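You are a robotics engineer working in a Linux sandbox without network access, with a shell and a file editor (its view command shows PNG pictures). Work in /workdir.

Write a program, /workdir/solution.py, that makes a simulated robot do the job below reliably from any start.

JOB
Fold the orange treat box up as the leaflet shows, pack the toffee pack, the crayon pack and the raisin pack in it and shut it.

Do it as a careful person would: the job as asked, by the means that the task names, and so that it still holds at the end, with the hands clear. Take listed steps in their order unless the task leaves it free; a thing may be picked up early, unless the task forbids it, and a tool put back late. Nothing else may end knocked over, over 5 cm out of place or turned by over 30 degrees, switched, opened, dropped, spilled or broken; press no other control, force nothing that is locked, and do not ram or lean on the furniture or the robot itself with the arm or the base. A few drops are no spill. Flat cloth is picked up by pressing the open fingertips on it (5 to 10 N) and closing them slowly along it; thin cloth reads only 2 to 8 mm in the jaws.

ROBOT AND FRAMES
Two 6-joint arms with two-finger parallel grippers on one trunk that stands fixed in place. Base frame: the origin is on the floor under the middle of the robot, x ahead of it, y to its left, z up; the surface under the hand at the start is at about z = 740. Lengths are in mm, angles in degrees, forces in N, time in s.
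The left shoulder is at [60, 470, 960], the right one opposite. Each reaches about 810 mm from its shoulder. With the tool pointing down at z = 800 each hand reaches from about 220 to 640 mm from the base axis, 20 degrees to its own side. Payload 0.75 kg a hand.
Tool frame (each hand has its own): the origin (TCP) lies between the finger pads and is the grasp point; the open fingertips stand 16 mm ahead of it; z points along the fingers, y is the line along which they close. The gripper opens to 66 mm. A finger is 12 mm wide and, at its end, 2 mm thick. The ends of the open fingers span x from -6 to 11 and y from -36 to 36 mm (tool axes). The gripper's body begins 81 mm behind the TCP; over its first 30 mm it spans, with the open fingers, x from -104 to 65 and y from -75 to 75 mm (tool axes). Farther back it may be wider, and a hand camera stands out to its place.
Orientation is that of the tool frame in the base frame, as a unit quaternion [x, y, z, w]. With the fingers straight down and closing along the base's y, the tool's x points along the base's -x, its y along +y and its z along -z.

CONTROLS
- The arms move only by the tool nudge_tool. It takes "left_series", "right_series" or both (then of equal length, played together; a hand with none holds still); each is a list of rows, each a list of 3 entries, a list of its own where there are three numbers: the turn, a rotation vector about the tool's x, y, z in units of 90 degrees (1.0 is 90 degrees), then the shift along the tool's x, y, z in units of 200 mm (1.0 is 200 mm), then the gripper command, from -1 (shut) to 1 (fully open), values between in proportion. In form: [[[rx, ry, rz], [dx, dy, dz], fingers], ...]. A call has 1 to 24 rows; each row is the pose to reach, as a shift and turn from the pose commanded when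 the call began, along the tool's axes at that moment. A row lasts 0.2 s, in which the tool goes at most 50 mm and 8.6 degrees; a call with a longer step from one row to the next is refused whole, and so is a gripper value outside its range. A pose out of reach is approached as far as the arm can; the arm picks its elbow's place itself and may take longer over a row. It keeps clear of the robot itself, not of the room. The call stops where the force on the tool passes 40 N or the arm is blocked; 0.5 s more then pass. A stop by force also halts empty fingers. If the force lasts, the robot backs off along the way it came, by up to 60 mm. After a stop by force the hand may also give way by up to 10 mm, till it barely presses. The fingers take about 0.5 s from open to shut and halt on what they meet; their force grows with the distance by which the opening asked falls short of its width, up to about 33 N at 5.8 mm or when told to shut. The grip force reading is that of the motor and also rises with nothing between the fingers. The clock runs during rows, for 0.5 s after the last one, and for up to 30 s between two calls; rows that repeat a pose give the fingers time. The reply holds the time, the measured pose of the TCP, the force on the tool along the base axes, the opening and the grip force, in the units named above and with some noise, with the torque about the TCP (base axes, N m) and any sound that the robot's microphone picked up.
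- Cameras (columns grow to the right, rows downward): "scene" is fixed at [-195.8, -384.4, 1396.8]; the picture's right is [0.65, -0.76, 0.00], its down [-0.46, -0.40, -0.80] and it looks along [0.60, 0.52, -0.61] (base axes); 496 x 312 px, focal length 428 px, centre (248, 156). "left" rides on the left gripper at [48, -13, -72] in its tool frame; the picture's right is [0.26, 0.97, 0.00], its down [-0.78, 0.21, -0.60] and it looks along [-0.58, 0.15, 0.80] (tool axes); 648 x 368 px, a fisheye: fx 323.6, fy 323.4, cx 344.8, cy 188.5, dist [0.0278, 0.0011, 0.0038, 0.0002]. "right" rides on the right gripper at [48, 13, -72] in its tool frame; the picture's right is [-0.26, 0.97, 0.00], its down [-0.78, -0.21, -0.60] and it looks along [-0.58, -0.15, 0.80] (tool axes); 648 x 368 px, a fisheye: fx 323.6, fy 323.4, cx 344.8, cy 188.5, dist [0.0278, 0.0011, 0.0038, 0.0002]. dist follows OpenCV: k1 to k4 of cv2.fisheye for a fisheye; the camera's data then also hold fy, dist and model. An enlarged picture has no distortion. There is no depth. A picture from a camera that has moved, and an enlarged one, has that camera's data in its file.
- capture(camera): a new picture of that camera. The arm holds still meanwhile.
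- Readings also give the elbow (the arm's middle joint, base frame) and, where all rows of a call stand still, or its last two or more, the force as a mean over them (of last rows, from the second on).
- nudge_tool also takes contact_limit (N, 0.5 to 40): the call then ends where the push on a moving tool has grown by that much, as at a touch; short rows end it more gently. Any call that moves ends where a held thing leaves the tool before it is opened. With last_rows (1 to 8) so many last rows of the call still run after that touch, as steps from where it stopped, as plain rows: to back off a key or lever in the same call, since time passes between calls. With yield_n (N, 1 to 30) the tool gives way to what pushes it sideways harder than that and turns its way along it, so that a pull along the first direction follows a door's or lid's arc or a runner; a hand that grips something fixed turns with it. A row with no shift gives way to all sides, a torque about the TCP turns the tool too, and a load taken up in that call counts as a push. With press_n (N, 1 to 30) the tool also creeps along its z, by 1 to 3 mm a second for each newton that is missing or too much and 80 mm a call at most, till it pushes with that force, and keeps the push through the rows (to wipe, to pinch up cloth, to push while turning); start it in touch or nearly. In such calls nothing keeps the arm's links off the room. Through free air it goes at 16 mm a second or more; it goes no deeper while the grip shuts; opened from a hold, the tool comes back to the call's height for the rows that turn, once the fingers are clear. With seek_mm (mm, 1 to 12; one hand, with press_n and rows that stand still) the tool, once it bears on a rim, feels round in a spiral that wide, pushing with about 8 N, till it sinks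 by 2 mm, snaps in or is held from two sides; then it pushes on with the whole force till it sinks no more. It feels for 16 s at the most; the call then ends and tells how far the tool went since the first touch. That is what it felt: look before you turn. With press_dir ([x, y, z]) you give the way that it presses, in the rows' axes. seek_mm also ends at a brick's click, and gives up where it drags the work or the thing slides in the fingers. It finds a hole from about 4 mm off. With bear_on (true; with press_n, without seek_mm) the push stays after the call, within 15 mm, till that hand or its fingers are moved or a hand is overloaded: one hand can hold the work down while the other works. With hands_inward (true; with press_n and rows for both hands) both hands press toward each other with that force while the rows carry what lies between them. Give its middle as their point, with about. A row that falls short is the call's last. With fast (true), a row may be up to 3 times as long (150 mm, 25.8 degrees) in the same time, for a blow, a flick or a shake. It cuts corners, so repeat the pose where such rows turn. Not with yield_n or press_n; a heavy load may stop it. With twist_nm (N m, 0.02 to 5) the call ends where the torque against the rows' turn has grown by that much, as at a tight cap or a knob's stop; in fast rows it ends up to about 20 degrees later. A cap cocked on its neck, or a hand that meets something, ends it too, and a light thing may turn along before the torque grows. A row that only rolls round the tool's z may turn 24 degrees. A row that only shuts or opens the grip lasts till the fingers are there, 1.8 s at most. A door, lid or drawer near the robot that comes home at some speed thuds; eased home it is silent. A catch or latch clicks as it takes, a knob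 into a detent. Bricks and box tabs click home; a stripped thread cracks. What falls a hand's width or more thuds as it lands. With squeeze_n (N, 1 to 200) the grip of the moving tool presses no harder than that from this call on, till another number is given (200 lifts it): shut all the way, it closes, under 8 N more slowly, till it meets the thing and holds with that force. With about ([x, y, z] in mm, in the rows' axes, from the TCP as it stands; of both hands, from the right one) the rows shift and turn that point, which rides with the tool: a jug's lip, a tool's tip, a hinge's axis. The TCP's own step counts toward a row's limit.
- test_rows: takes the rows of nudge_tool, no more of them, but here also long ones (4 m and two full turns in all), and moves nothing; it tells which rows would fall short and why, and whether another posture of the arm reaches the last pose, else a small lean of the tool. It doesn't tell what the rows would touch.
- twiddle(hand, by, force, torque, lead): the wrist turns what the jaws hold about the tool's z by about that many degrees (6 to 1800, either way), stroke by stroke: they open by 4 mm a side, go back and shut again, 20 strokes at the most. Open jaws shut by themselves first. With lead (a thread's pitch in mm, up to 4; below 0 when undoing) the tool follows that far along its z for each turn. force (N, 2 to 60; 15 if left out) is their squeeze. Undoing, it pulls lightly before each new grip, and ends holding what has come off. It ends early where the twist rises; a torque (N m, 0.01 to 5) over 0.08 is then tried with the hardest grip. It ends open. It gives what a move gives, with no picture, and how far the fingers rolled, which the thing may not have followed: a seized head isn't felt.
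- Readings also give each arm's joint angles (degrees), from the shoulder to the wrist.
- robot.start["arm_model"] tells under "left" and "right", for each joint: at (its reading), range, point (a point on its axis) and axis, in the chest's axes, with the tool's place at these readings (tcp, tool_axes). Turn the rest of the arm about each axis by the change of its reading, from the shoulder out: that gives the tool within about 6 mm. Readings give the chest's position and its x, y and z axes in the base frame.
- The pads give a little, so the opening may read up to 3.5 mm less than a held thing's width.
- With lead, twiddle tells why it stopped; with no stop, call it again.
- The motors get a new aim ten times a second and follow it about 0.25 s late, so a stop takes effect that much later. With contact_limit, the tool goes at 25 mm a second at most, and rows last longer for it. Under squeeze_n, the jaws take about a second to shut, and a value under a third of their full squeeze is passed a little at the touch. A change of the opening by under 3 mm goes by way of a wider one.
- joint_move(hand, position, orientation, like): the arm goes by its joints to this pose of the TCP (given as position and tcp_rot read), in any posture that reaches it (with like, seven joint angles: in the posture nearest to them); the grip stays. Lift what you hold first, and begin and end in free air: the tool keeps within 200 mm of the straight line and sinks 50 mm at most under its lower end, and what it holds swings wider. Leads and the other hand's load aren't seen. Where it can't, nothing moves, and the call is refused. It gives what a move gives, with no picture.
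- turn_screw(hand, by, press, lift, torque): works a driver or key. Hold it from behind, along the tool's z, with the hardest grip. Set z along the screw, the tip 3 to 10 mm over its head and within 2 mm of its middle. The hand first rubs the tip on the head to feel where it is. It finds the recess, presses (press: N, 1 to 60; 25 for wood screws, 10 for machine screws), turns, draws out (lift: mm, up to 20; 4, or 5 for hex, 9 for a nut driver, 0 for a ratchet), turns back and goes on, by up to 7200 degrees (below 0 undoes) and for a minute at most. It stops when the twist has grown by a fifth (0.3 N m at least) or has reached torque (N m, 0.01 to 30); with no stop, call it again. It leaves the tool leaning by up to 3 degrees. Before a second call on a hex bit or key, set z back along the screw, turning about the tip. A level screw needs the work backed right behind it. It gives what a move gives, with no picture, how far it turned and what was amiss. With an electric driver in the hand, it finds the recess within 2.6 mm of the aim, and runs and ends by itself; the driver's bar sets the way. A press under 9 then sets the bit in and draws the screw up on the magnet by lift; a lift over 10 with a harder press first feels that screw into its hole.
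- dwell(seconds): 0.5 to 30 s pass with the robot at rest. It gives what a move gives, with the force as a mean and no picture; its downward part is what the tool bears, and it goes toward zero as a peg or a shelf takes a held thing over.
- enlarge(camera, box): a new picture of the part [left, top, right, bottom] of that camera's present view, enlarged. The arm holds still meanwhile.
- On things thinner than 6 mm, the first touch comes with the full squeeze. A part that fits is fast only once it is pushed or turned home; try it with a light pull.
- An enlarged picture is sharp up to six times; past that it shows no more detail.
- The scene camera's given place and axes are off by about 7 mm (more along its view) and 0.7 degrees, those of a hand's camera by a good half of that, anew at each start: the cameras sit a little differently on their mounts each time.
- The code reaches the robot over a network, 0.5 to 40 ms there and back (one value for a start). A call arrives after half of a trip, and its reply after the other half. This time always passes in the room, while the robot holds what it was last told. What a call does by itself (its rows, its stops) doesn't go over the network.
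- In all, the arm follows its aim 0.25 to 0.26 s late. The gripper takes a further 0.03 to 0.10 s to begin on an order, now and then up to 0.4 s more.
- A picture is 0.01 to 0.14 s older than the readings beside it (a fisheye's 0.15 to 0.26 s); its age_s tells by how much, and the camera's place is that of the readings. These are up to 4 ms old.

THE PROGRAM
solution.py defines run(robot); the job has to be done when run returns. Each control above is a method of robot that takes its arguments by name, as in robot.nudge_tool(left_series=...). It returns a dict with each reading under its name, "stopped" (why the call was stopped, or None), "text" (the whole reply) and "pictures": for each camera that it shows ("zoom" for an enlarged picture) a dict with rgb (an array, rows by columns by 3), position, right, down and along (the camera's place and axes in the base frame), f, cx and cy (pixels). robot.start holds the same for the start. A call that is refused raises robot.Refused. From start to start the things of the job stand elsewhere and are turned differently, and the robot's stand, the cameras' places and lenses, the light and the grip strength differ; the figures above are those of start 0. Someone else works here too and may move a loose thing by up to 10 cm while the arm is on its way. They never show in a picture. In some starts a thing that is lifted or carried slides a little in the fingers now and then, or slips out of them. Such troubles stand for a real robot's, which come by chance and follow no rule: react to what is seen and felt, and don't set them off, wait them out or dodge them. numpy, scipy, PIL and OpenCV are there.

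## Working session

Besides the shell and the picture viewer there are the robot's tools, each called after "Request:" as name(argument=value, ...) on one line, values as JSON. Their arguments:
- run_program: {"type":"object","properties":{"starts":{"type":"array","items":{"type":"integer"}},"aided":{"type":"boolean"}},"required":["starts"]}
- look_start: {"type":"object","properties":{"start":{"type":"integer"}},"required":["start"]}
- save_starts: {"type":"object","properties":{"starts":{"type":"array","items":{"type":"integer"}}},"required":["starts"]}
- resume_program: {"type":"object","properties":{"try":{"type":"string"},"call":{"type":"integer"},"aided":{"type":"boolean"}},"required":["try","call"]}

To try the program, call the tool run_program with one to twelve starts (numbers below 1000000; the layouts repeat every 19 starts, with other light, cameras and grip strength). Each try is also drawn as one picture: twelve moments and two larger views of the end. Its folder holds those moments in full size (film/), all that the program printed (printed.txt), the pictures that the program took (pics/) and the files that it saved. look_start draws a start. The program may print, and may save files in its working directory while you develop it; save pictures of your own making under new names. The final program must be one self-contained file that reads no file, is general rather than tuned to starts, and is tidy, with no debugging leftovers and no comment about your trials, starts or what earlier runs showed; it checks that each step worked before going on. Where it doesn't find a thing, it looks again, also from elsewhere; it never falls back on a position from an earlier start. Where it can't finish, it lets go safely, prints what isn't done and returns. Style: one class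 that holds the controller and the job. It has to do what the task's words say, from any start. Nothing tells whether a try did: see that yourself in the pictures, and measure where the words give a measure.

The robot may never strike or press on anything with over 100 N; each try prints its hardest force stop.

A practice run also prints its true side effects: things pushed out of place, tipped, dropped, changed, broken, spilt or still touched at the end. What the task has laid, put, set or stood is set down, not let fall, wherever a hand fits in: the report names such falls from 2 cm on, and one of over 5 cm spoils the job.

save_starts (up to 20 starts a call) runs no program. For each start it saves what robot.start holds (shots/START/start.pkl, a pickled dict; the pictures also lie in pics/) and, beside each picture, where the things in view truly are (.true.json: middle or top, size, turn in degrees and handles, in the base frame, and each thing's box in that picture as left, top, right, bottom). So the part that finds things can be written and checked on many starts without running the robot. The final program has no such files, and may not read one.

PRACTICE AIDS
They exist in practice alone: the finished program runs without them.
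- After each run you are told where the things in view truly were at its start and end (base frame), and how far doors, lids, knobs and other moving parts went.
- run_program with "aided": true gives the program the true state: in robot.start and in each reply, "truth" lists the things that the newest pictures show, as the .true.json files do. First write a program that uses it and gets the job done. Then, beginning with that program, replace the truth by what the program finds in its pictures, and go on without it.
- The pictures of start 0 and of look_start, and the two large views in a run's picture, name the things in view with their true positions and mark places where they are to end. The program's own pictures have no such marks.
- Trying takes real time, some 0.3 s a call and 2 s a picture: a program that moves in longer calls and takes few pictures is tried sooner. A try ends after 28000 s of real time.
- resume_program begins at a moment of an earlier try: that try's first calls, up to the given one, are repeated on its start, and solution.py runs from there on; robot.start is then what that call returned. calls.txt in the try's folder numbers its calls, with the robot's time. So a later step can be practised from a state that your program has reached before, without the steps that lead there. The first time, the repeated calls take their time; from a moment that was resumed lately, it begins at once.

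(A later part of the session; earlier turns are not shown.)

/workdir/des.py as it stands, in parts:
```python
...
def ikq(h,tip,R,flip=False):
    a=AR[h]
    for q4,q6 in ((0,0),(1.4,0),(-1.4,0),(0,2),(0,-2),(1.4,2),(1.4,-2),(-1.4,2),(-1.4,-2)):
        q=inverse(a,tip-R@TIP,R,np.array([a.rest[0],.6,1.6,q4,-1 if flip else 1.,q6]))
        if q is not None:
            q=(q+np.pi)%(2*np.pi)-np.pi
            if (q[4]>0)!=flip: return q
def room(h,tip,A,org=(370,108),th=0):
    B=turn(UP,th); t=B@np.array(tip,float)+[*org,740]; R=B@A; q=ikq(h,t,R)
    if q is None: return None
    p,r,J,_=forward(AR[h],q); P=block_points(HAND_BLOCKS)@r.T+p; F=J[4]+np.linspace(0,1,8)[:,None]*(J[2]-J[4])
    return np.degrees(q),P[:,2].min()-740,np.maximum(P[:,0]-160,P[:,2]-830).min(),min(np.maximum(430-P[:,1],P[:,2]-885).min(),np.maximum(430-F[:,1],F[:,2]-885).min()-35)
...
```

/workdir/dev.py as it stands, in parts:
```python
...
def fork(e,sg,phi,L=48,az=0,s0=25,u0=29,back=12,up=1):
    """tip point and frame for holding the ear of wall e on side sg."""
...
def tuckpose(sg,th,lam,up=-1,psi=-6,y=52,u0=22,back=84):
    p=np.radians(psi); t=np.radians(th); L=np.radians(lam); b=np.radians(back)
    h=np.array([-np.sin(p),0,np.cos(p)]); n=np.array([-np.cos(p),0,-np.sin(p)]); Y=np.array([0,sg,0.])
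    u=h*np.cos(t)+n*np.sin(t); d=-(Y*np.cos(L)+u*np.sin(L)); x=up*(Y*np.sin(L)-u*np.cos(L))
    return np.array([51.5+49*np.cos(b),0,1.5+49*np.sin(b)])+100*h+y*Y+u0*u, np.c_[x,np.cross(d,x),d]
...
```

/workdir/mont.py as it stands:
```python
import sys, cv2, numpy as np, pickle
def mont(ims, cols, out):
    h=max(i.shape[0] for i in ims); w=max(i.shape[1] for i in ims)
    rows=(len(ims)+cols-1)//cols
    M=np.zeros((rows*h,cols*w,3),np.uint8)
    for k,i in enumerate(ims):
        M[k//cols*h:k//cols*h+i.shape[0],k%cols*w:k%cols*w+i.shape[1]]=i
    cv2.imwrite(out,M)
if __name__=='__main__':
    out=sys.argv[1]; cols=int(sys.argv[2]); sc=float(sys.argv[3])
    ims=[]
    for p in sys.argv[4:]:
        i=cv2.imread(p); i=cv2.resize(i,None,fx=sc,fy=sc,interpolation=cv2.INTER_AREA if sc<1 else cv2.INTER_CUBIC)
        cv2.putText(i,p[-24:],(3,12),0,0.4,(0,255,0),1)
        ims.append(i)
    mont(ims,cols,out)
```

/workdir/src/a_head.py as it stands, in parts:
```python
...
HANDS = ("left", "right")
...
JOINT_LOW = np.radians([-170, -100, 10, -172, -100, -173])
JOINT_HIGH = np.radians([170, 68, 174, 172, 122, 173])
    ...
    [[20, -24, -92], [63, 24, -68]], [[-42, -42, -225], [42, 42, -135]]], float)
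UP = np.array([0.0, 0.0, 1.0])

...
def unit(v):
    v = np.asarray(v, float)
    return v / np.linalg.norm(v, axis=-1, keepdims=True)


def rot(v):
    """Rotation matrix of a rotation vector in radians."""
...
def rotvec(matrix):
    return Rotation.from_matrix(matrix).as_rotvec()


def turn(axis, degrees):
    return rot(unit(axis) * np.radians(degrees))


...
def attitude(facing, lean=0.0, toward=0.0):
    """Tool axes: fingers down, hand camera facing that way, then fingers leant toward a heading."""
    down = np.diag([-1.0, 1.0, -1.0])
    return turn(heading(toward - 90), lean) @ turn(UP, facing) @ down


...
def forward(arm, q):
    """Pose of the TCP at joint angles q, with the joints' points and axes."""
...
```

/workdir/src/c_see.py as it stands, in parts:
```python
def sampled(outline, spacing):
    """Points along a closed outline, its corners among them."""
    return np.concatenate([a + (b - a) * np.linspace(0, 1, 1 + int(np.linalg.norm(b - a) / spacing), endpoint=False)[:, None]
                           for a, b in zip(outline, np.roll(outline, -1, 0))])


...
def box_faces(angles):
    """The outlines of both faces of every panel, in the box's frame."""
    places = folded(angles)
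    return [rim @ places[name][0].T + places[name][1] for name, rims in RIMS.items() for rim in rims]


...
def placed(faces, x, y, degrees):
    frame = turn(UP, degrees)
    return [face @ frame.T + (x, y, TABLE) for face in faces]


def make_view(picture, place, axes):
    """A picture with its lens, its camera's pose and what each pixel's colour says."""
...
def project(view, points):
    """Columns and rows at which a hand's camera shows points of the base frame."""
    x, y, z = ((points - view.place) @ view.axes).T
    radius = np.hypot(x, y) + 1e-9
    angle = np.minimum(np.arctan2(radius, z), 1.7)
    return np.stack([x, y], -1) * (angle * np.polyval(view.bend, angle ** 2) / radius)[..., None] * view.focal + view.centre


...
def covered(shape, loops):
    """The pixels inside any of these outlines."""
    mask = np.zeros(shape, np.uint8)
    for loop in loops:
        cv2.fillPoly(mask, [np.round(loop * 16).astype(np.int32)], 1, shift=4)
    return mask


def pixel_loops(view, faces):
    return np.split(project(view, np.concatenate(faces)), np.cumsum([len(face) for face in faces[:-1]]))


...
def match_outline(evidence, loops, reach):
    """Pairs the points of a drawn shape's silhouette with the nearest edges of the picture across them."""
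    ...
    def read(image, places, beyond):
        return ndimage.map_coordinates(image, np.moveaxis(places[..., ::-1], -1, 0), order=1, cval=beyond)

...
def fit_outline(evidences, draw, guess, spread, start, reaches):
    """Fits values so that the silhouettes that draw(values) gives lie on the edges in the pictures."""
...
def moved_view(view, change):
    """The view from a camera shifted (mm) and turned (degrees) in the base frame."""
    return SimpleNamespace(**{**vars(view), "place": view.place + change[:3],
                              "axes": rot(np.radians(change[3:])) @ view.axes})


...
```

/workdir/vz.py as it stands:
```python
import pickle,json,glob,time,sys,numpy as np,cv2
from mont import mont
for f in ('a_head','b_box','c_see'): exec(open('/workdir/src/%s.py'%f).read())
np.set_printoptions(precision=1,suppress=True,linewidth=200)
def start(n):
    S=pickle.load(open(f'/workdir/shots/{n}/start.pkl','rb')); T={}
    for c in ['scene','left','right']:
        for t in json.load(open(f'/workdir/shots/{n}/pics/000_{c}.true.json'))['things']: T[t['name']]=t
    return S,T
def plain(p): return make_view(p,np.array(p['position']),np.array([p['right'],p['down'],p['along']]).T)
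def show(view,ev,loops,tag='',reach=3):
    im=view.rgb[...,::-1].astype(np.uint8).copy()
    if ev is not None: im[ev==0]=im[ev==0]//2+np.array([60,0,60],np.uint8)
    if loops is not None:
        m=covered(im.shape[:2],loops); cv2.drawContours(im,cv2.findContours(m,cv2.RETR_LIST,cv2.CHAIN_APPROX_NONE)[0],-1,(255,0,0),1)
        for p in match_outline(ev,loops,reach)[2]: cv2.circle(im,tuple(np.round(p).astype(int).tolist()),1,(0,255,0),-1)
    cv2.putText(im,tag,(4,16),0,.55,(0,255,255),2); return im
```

View /workdir/v/a.png

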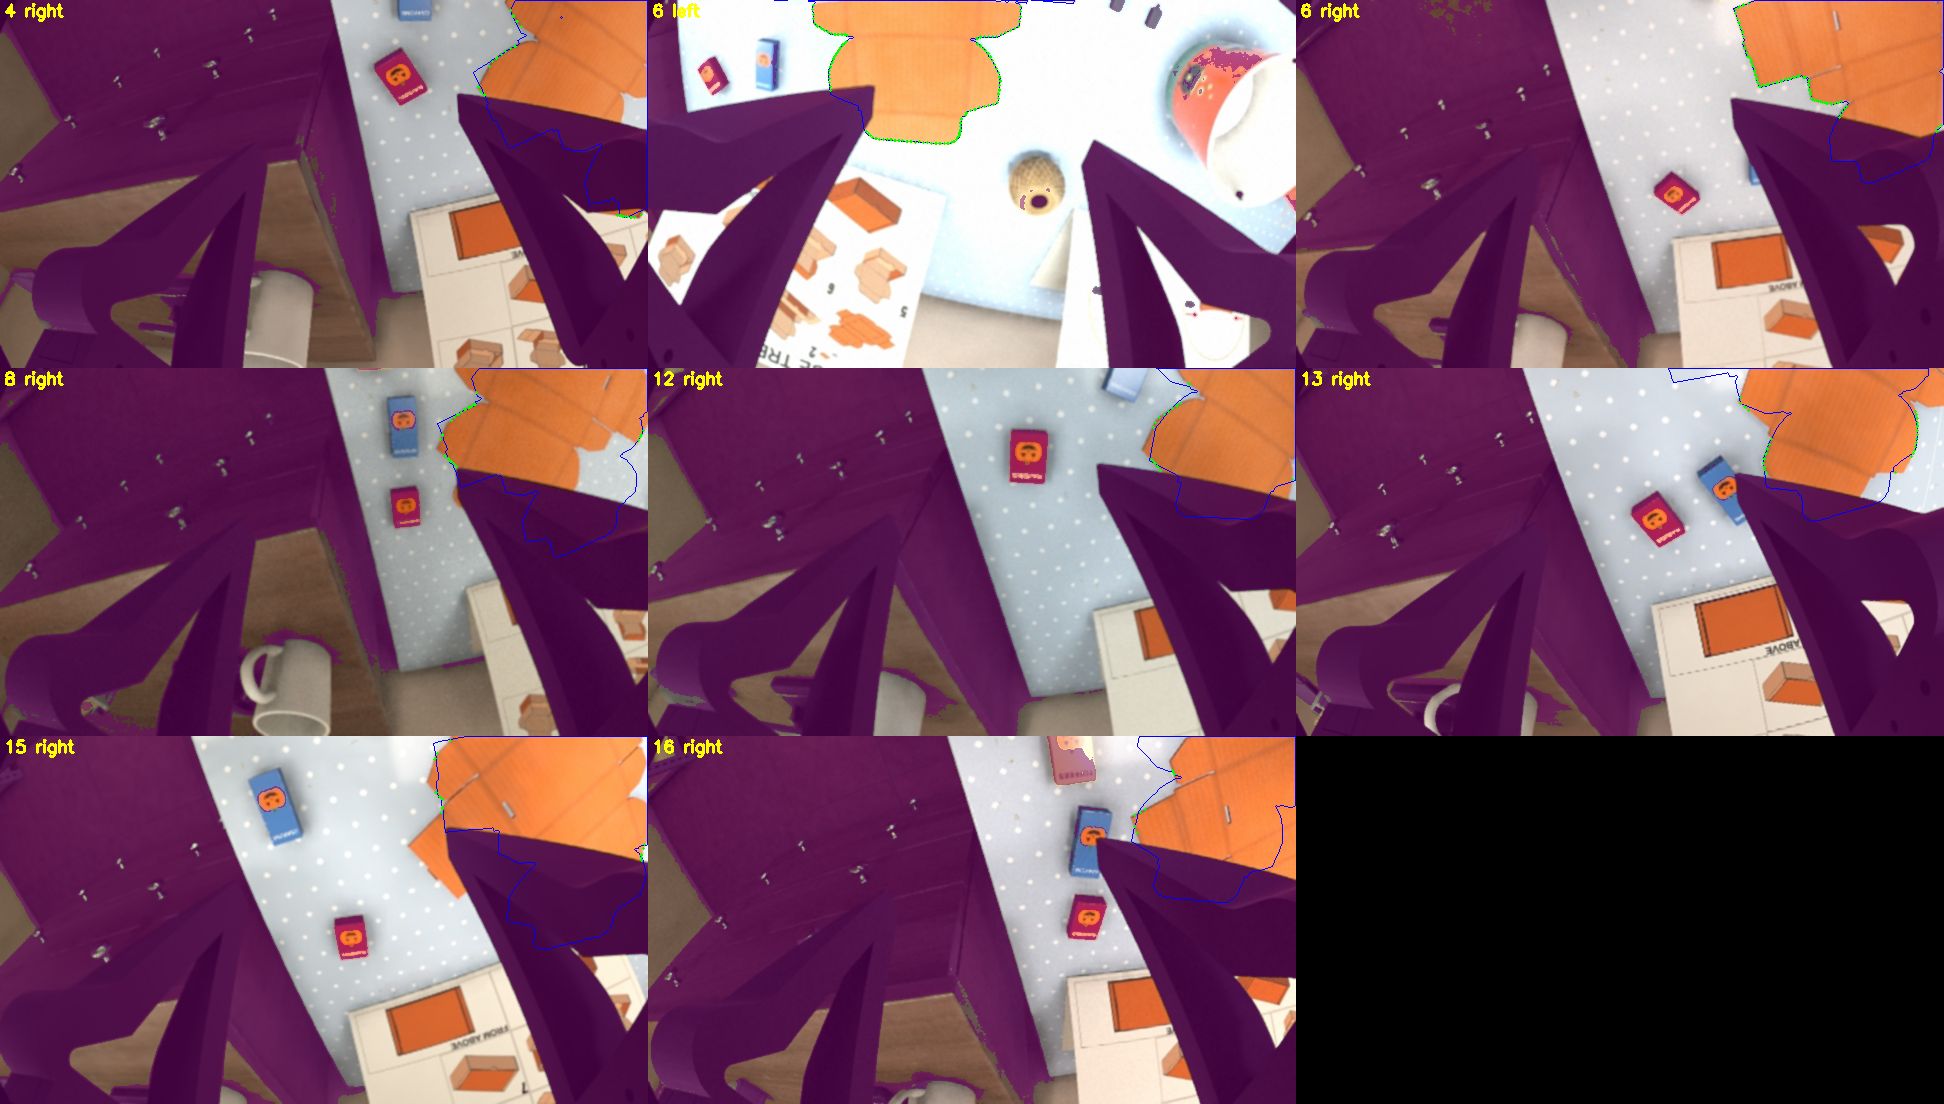

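```bash
cd /workdir && cat > t5.py <<'E'
from vz import *
def finger_faces(side,w=66,back=30):
    def ring(d): 
        x0,x1,y0,y1=-1.7-d*.364,8.7+d*.26,w/2+max(d-25,0)*.09,w/2+2+d*.416
        return np.array([[x0,side*y0,16-d],[x1,side*y0,16-d],[x1,side*y1,16-d],[x0,side*y1,16-d]])
    a,b=ring(0),ring(back)
    return [sampled(np.array([a[k],a[(k+1)%4],b[(k+1)%4],b[k]]),1.5) for k in range(4)]
ims=[]
for n,h in ((5,'left'),(0,'left'),(8,'left'),(3,'left')):
    S,T=start(n); p=S['pictures'][h]; R=Rotation.from_quat(S[h+'_tcp_rot']).as_matrix()
    v=make_view(p,R.T@(np.array(p['position'])-S[h+'_position']),R.T@np.array([p['right'],p['down'],p['along']]).T)
    print(v.place,v.axes.round(3).tolist(),v.focal,v.centre)
    for side in (-1,1):
        L=pixel_loops(v,finger_faces(side)); c=project(v,np.array([[3.,side*37,8]]))[0].astype(int)-60
        im=((p['rgb'][c[1]:c[1]+120,c[0]:c[0]+120,::-1]/255.)**.6*255).astype(np.uint8); im=cv2.resize(im,None,fx=4,fy=4,interpolation=cv2.INTER_CUBIC)
        for l in L: cv2.polylines(im,[((l-c+.5)*4-.5).round().astype(np.int32)],True,(0,255,0))
        ims.append(im)
mont(ims,4,'v/a.png')
E
rm -f v/a.png; python3 t5.py
```

```text
[ 48.2 -13.  -72.7] [[0.256, -0.776, -0.576], [0.967, 0.205, 0.153], [-0.001, -0.596, 0.803]] [323.6 323.4] [344.3 188. ]
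[ 48.4 -12.9 -72.7] [[0.256, -0.774, -0.579], [0.967, 0.205, 0.154], [-0.001, -0.599, 0.801]] [323.6 323.4] [344.3 188. ]
[ 48.3 -12.9 -72.5] [[0.257, -0.775, -0.578], [0.966, 0.205, 0.154], [-0.001, -0.598, 0.802]] [323.6 323.4] [344.3 188. ]
[ 47.9 -12.7 -72.4] [[0.257, -0.776, -0.576], [0.966, 0.208, 0.151], [0.002, -0.595, 0.804]] [323.6 323.4] [344.3 188. ]
```

View /workdir/v/a.png

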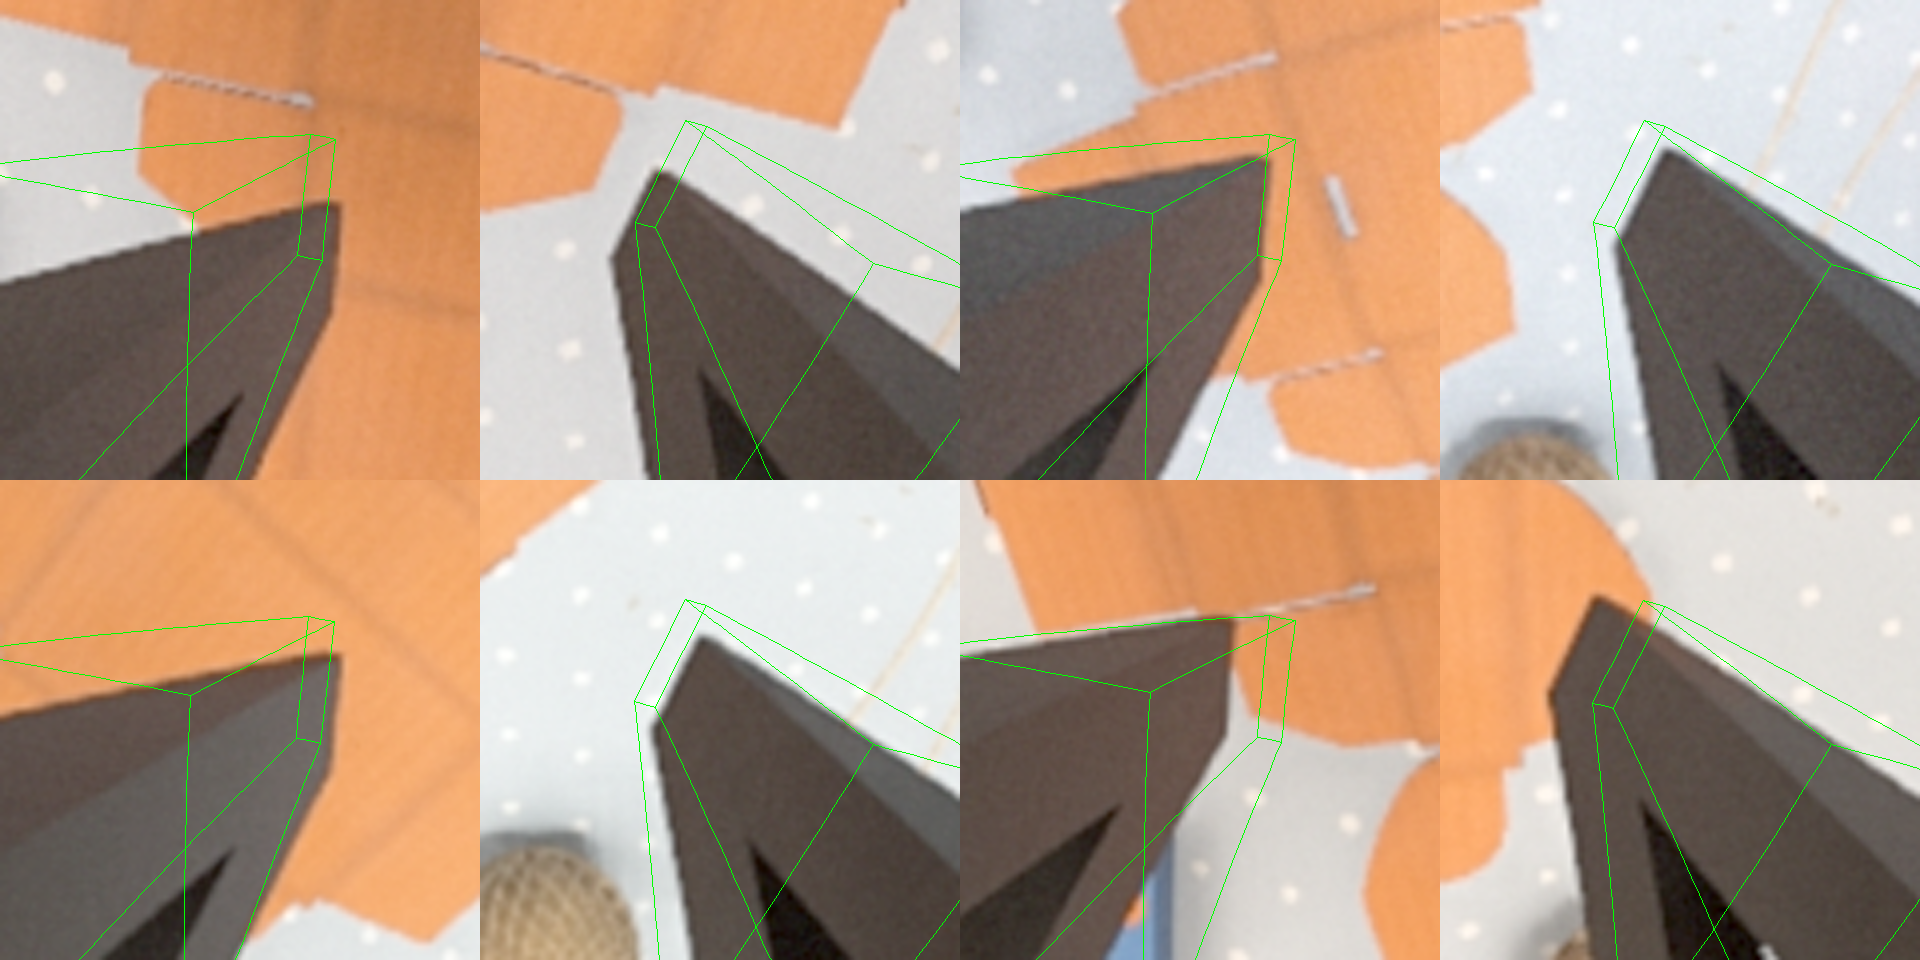

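```bash
cd /workdir && cat > t6.py <<'E'
from vz import *
import des
from des import AR,ikq
rg=np.random.default_rng(int(sys.argv[1]))
S,_=start(5); LAY=[(400,152,28),(301,156,10),(320,91,26),(352,73,-30),(370,160,-31),(438,126,16),(286,144,15)]
flat=box_faces({})
def camera(h):
    p=S['pictures'][h]; R=Rotation.from_quat(S[h+'_tcp_rot']).as_matrix(); v=plain(p); v.place=R.T@(v.place-S[h+'_position']); v.axes=R.T@v.axes; return v
V={h:camera(h) for h in HANDS}
dark=np.median([cv2.cvtColor(start(n)[0]['pictures']['left']['rgb'],cv2.COLOR_RGB2HSV)[...,2] for n in range(19)],0)<75
DK={'left':cv2.dilate(dark.astype(np.uint8),np.ones((15,15)))>0}; DK['right']=np.roll(DK['left'][:,::-1],41,1); DK['right'][:,:41]=DK['right'][:,41:42]
m=covered((900,900),[f[:,:2]*2+(300,450) for f in flat]); m=cv2.morphologyEx(m,cv2.MORPH_CLOSE,np.ones((9,9)))
C=max(cv2.findContours(m,cv2.RETR_EXTERNAL,cv2.CHAIN_APPROX_NONE)[0],key=len)[::10,0]; OUT=np.c_[(C-(300,450))/2,np.full(len(C),2.)]
def cam(h,q,x):
    p,R=forward(AR[h],q+np.radians(x[:6]))[:2]; return p+R@(V[h].place+x[6:9]),R@rot(np.radians(x[9:12]))@V[h].axes
def info(h,q):
    p,R=cam(h,q,np.zeros(12)); J=[]
    for e in np.eye(12)*.01:
        a,b=cam(h,q,e); J.append(np.r_[a-p,np.degrees(rotvec(b@R.T))]/.01)
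    J=np.array(J).T; v=moved_view(V[h],np.zeros(6)); v.place,v.axes=p,R; out=[];cnt=[]
    for L in LAY:
        P=placed([OUT],*L)[0]; u=project(v,P); n=unit((np.roll(u,-1,0)-np.roll(u,1,0))[:,::-1]*(1,-1)+1e-9)
        ok=(u>3).all(1)&(u<(644,364)).all(1); ok[ok]=~DK[h][u[ok,1].astype(int),u[ok,0].astype(int)]
        G=np.array([((project(moved_view(v,e),P)-u)*n).sum(1)[ok]/.01 for e in np.eye(6)*.01]).T
        cov=np.linalg.inv(G.T@G+np.eye(6)*1e-4)+np.diag([1,1,1,.06,.06,.06]); cnt.append(ok.sum())
        B=np.zeros((6,3)); B[0,0]=B[1,1]=1; B[:3,2]=np.cross(UP,p-(370,108,740))*np.pi/180; B[5,2]=1
        K=np.c_[J,-B]; out.append(K.T@np.linalg.inv(cov)@K)
    return np.array(out),min(cnt)
exec(open('dev.py').read().split('class Dev')[0]); BoxPacker=object; exec('def fin'+open('dev.py').read().split('def fin')[1])
W={'left':[((70,95,3),attitude(0,20,90)),((-70,95,3),attitude(0,20,90)),fork(1,1,0,45,up=-1),fork(1,1,150,42,up=-1),fork(-1,1,0,45,up=-1),fork(-1,1,150,42,-14,up=-1),((50,110,20),attitude(178,44,-56)),((-50,110,20),attitude(167,41,-104)),((0,195,2),turn((1,0,0),-18)@attitude(0)),((0,80,15),turn((1,0,0),-10)@attitude(0,30,0)),tuckpose(1,50,10,y=25),((70,-30,2),attitude(0))],
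'right':[((0,-118,3),attitude(0,40,90)),((50,-110,20),attitude(-21,28,32)),((-50,-110,20),attitude(-38,24,94)),((0,-195,2),turn((1,0,0),18)@attitude(0)),((0,-80,15),turn((1,0,0),10)@attitude(0,30,0)),((100,-260,9),attitude(0,28,0)),((-60,-260,9),attitude(0,28,0)),((0,-80,12),attitude(0,28,0)),((-30,-45,70),attitude(90,48,0)),((-30,-45,70),attitude(90,48,0)),((-30,-45,70),attitude(90,42,0))]}
for h,sg in (('left',1),('right',-1)):
    WJ=[]
    for p,A in W[h]:
        t=np.array(p,float)+(370,108,740); q=ikq(h,t,A); a,R,P,X=forward(AR[h],q)
        WJ.append(np.c_[np.cross(X,t-P).T*np.pi/180,np.zeros((3,6)),-np.eye(3)[:,:2],-np.cross(UP,t-(370,108,740))*np.pi/180])
    WJ=np.concatenate(WJ); cand=[]
    while len(cand)<260:
        f=rg.uniform(-60,190) if sg>0 else rg.uniform(-50,110); lean=rg.uniform(0,50); to=rg.uniform(-180,180)
        t=np.array([rg.uniform(280,520),rg.uniform(20,260) if sg>0 else rg.uniform(-140,110),rg.uniform(820,930)]); A=attitude(f,lean,to); q=ikq(h,t,A)
        if q is None or q[4]<.3 or (q<JOINT_LOW+.15).any() or (q>JOINT_HIGH-.15).any() or abs(q[3])>2: continue
        r=des.room(h,t-(370,108,740),A)
        if r[1]<70 or r[2]<55 or r[3]<35: continue
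        I,c=info(h,q)
        if c>=50: cand.append((I,c,t,(f,lean,to),q))
    P0=np.diag(1/np.array([3,1,1,3,1.5,3,.7,.7,.7,.3,.3,.3,100,100,100])**2)
    def cost(s): return np.mean([np.trace(WJ@np.linalg.inv(P0+sum(cand[i][0][l] for i in s))@WJ.T) for l in range(len(LAY))])/len(WJ)
    s=[]
    for k in range(6): s.append(min(range(len(cand)),key=lambda i:cost(s+[i])+(i in s))); 
    for k in list(range(6))*2: s[k]=min(range(len(cand)),key=lambda i:cost(s[:k]+[i]+s[k+1:])+(i in s[:k]+s[k+1:]))
    print(h,'rms %.2f'%cost(s)**.5)
    for i in s: print('  ',cand[i][2].round(),np.round(cand[i][3]),cand[i][1],np.degrees(cand[i][4]).round())
E
time python3 t6.py 0
```

```text
left rms 0.60
   [504. 226. 863.] [155.  38. -62.] 91 [ 18.  21. 108.  52.  33. 133.]
   [391. 151. 852.] [-55.  50. -73.] 65 [  30.   17.  125.   94.   32. -107.]
   [359.  80. 821.] [24. 49. 46.] 98 [ 69.  52.  64. -43.  90. 104.]
   [371. 191. 898.] [164.  43.  12.] 106 [ 62.  11. 118. -56.  53. -98.]
   [303. 253. 893.] [ -41.   46. -126.] 167 [ 16.  13. 118.  44.  75. -48.]
   [490. 246. 849.] [  47.   42. -151.] 82 [ 15.  58.  45.  30. 108.  64.]
right rms 0.63
   [ 334. -118.  857.] [ 62.  50. 114.] 166 [ 31.  25. 108.  62.  59. -71.]
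   [348. -45. 867.] [88. 43.  1.] 131 [ 72.  30.  94. -53.  54.  16.]
   [323. 107. 909.] [-36.  38.  87.] 143 [60. 36. 71. 26. 41. 81.]
   [340. -32. 841.] [103.  34. -53.] 50 [ 69.  56.  45. -29.  97. -33.]
   [493. -56. 864.] [108.  48. 111.] 151 [ 29.  52.  56.  51.  73. -95.]
   [292.  36. 876.] [-37.  30.  -9.] 99 [ 76.  42.  63. -31.  74. 121.]
real	0m49.613s
user	0m48.628s
sys	0m0.107s
```

Request:
save_starts(starts=[19,20,21,22,23,24,25,26,27,28,29,30,31,32,33,34,35,36,37,38])

```text
shots/19: start.pkl, pics/000_scene.true.json, pics/000_right.true.json, pics/000_left.true.json
shots/20: start.pkl, pics/000_scene.true.json, pics/000_right.true.json, pics/000_left.true.json
shots/21: start.pkl, pics/000_scene.true.json, pics/000_right.true.json, pics/000_left.true.json
shots/22: start.pkl, pics/000_scene.true.json, pics/000_right.true.json, pics/000_left.true.json
shots/23: start.pkl, pics/000_scene.true.json, pics/000_right.true.json, pics/000_left.true.json
shots/24: start.pkl, pics/000_scene.true.json, pics/000_right.true.json, pics/000_left.true.json
shots/25: start.pkl, pics/000_scene.true.json, pics/000_right.true.json, pics/000_left.true.json
shots/26: start.pkl, pics/000_scene.true.json, pics/000_right.true.json, pics/000_left.true.json
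shots/27: start.pkl, pics/000_scene.true.json, pics/000_right.true.json, pics/000_left.true.json
shots/28: start.pkl, pics/000_scene.true.json, pics/000_right.true.json, pics/000_left.true.json
shots/29: start.pkl, pics/000_scene.true.json, pics/000_right.true.json, pics/000_left.true.json
shots/30: start.pkl, pics/000_scene.true.json, pics/000_right.true.json, pics/000_left.true.json
shots/31: start.pkl, pics/000_scene.true.json, pics/000_right.true.json, pics/000_left.true.json
shots/32: start.pkl, pics/000_scene.true.json, pics/000_right.true.json, pics/000_left.true.json
shots/33: start.pkl, pics/000_scene.true.json, pics/000_right.true.json, pics/000_left.true.json
shots/34: start.pkl, pics/000_scene.true.json, pics/000_right.true.json, pics/000_left.true.json
shots/35: start.pkl, pics/000_scene.true.json, pics/000_right.true.json, pics/000_left.true.json
shots/36: start.pkl, pics/000_scene.true.json, pics/000_right.true.json, pics/000_left.true.json
shots/37: start.pkl, pics/000_scene.true.json, pics/000_right.true.json, pics/000_left.true.json
shots/38: start.pkl, pics/000_scene.true.json, pics/000_right.true.json, pics/000_left.true.json
```

```bash
cd /workdir && cat >> src/c_see.py <<'E'


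def finger_faces(side, shape=FINGER):
    """The outlines of the four faces of an open finger's end, in tool axes."""
    rings = [np.array([[x0, side * y0, z], [x1, side * y0, z], [x1, side * y1, z], [x0, side * y1, z]])
             for z, x0, x1, y0, y1 in shape]
    return [sampled(np.array([rings[0][k - 1], rings[0][k], rings[1][k], rings[1][k - 1]]), 0.8) for k in range(4)]


def finger_evidence(views):
    """1 where all of a hand's pictures are dark, as its own fingers are, and -1 elsewhere."""
    bright = np.max([view.bright for view in views], 0)
    return np.clip((0.62 - bright) / 0.3, -1, 1)
E
sed -i 's/^UP = np.array/# An open finger near its end, as two cross sections (z, x from, x to, y from, y to) in tool axes.\nFINGER = np.array([[16, -1.7, 8.7, 33, 35], [-4, -9.0, 12.5, 33, 43.3]])\nUP = np.array/' src/a_head.py
cat > t5.py <<'E'
from vz import *
from scipy.optimize import least_squares
np.set_printoptions(precision=2)
D=[]
for n in range(39):
    S,T=start(n); h='left'; p=S['pictures'][h]; R=Rotation.from_quat(S[h+'_tcp_rot']).as_matrix()
    v=make_view(p,R.T@(np.array(p['position'])-S[h+'_position']),R.T@np.array([p['right'],p['down'],p['along']]).T); D.append((v,finger_evidence([v])))
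shape=FINGER.copy(); M=np.zeros((len(D),6))
def faces(sh): return finger_faces(1,sh)+finger_faces(-1,sh)
cnt=[len(f) for f in faces(shape)]
def fixed(sh):
    # same sampling for any shape
    out=[]
    for side in (1,-1):
        r=[np.array([[x0,side*y0,z],[x1,side*y0,z],[x1,side*y1,z],[x0,side*y1,z]]) for z,x0,x1,y0,y1 in sh]
        for k in range(4):
            o=np.array([r[0][k-1],r[0][k],r[1][k],r[1][k-1]]); out.append(np.concatenate([a+(b-a)*np.linspace(0,1,m,endpoint=False)[:,None] for a,b,m in zip(o,np.roll(o,-1,0),(12 if k%2 else 3,24,3,24))]))
    return out
def mk(x): s=FINGER.copy(); s[0,[1,2,4]]+=x[:3]; s[1,1:]+=x[3:7]; return s
x=np.zeros(7); sp=np.array([4,4,4,.3,.3,.3])
for it in range(4):
    F=fixed(mk(x)); Ms=[]
    for i,(v,e) in enumerate(D):
        f=fit_outline([e],lambda c:[pixel_loops(moved_view(v,c),F)],np.zeros(6),sp,M[i],(24,16,10,6,3) if it==0 else (4,3)); M[i]=f.values
        Ms.append(match_outline(e,pixel_loops(moved_view(v,M[i]),F),3))
    def res(z):
        P=np.concatenate(fixed(mk(z[:7]))); m=z[7:].reshape(-1,6)
        return np.concatenate([((project(moved_view(v,m[i]),P[c])-t)*n).sum(1)*.7 for i,((v,e),(c,n,t,_)) in enumerate(zip(D,Ms))]+[(m/sp).ravel()*2,z[:7]/3])
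    r=least_squares(res,np.r_[x,M.ravel()],loss='soft_l1',max_nfev=4); x=r.x[:7]; M=r.x[7:].reshape(-1,6)
    print(mk(x).tolist().__repr__()[:0],mk(x).ravel(),'res',np.median(abs(r.fun)),'mean',M.mean(0),'sd',M.std(0))
print(M[5]); print([len(m[0]) for m in Ms])
E
time python3 t5.py
```

```text
 [ 16.    -2.92   7.54  33.    35.36  -4.   -11.09  11.45  34.51  44.58] res 0.2282859476471383 mean [-0.65  0.15  1.89  0.03 -0.27 -0.08] sd [3.34 2.48 3.66 0.07 0.03 0.13]
 [ 16.    -2.1    8.07  33.    35.58  -4.   -10.6   11.77  35.6   45.36] res 0.13955974445177846 mean [ 0.08 -0.    1.12 -0.04 -0.18 -0.06] sd [3.37 2.5  3.74 0.06 0.03 0.15]
 [ 16.    -1.73   8.2   33.    35.39  -4.   -10.38  11.76  35.61  45.41] res 0.1272888670000337 mean [ 0.06 -0.06  0.36 -0.08  0.01 -0.04] sd [3.39 2.52 3.79 0.1  0.04 0.16]
 [ 16.    -1.71   8.19  33.    35.24  -4.   -10.14  11.72  35.5   45.41] res 0.11817661505217555 mean [ 0.06 -0.04  0.24 -0.08  0.01 -0.04] sd [3.39 2.51 3.78 0.1  0.04 0.16]
[ 6.1  -0.88 -1.92 -0.27 -0.05  0.28]
[230, 223, 221, 206, 218, 231, 232, 230, 235, 213, 206, 210, 232, 198, 229, 229, 228, 224, 232, 217, 212, 213, 188, 220, 230, 193, 230, 209, 208, 213, 228, 229, 202, 230, 229, 230, 228, 232, 223]
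real	0m16.746s
user	0m18.980s
sys	0m0.863s
```

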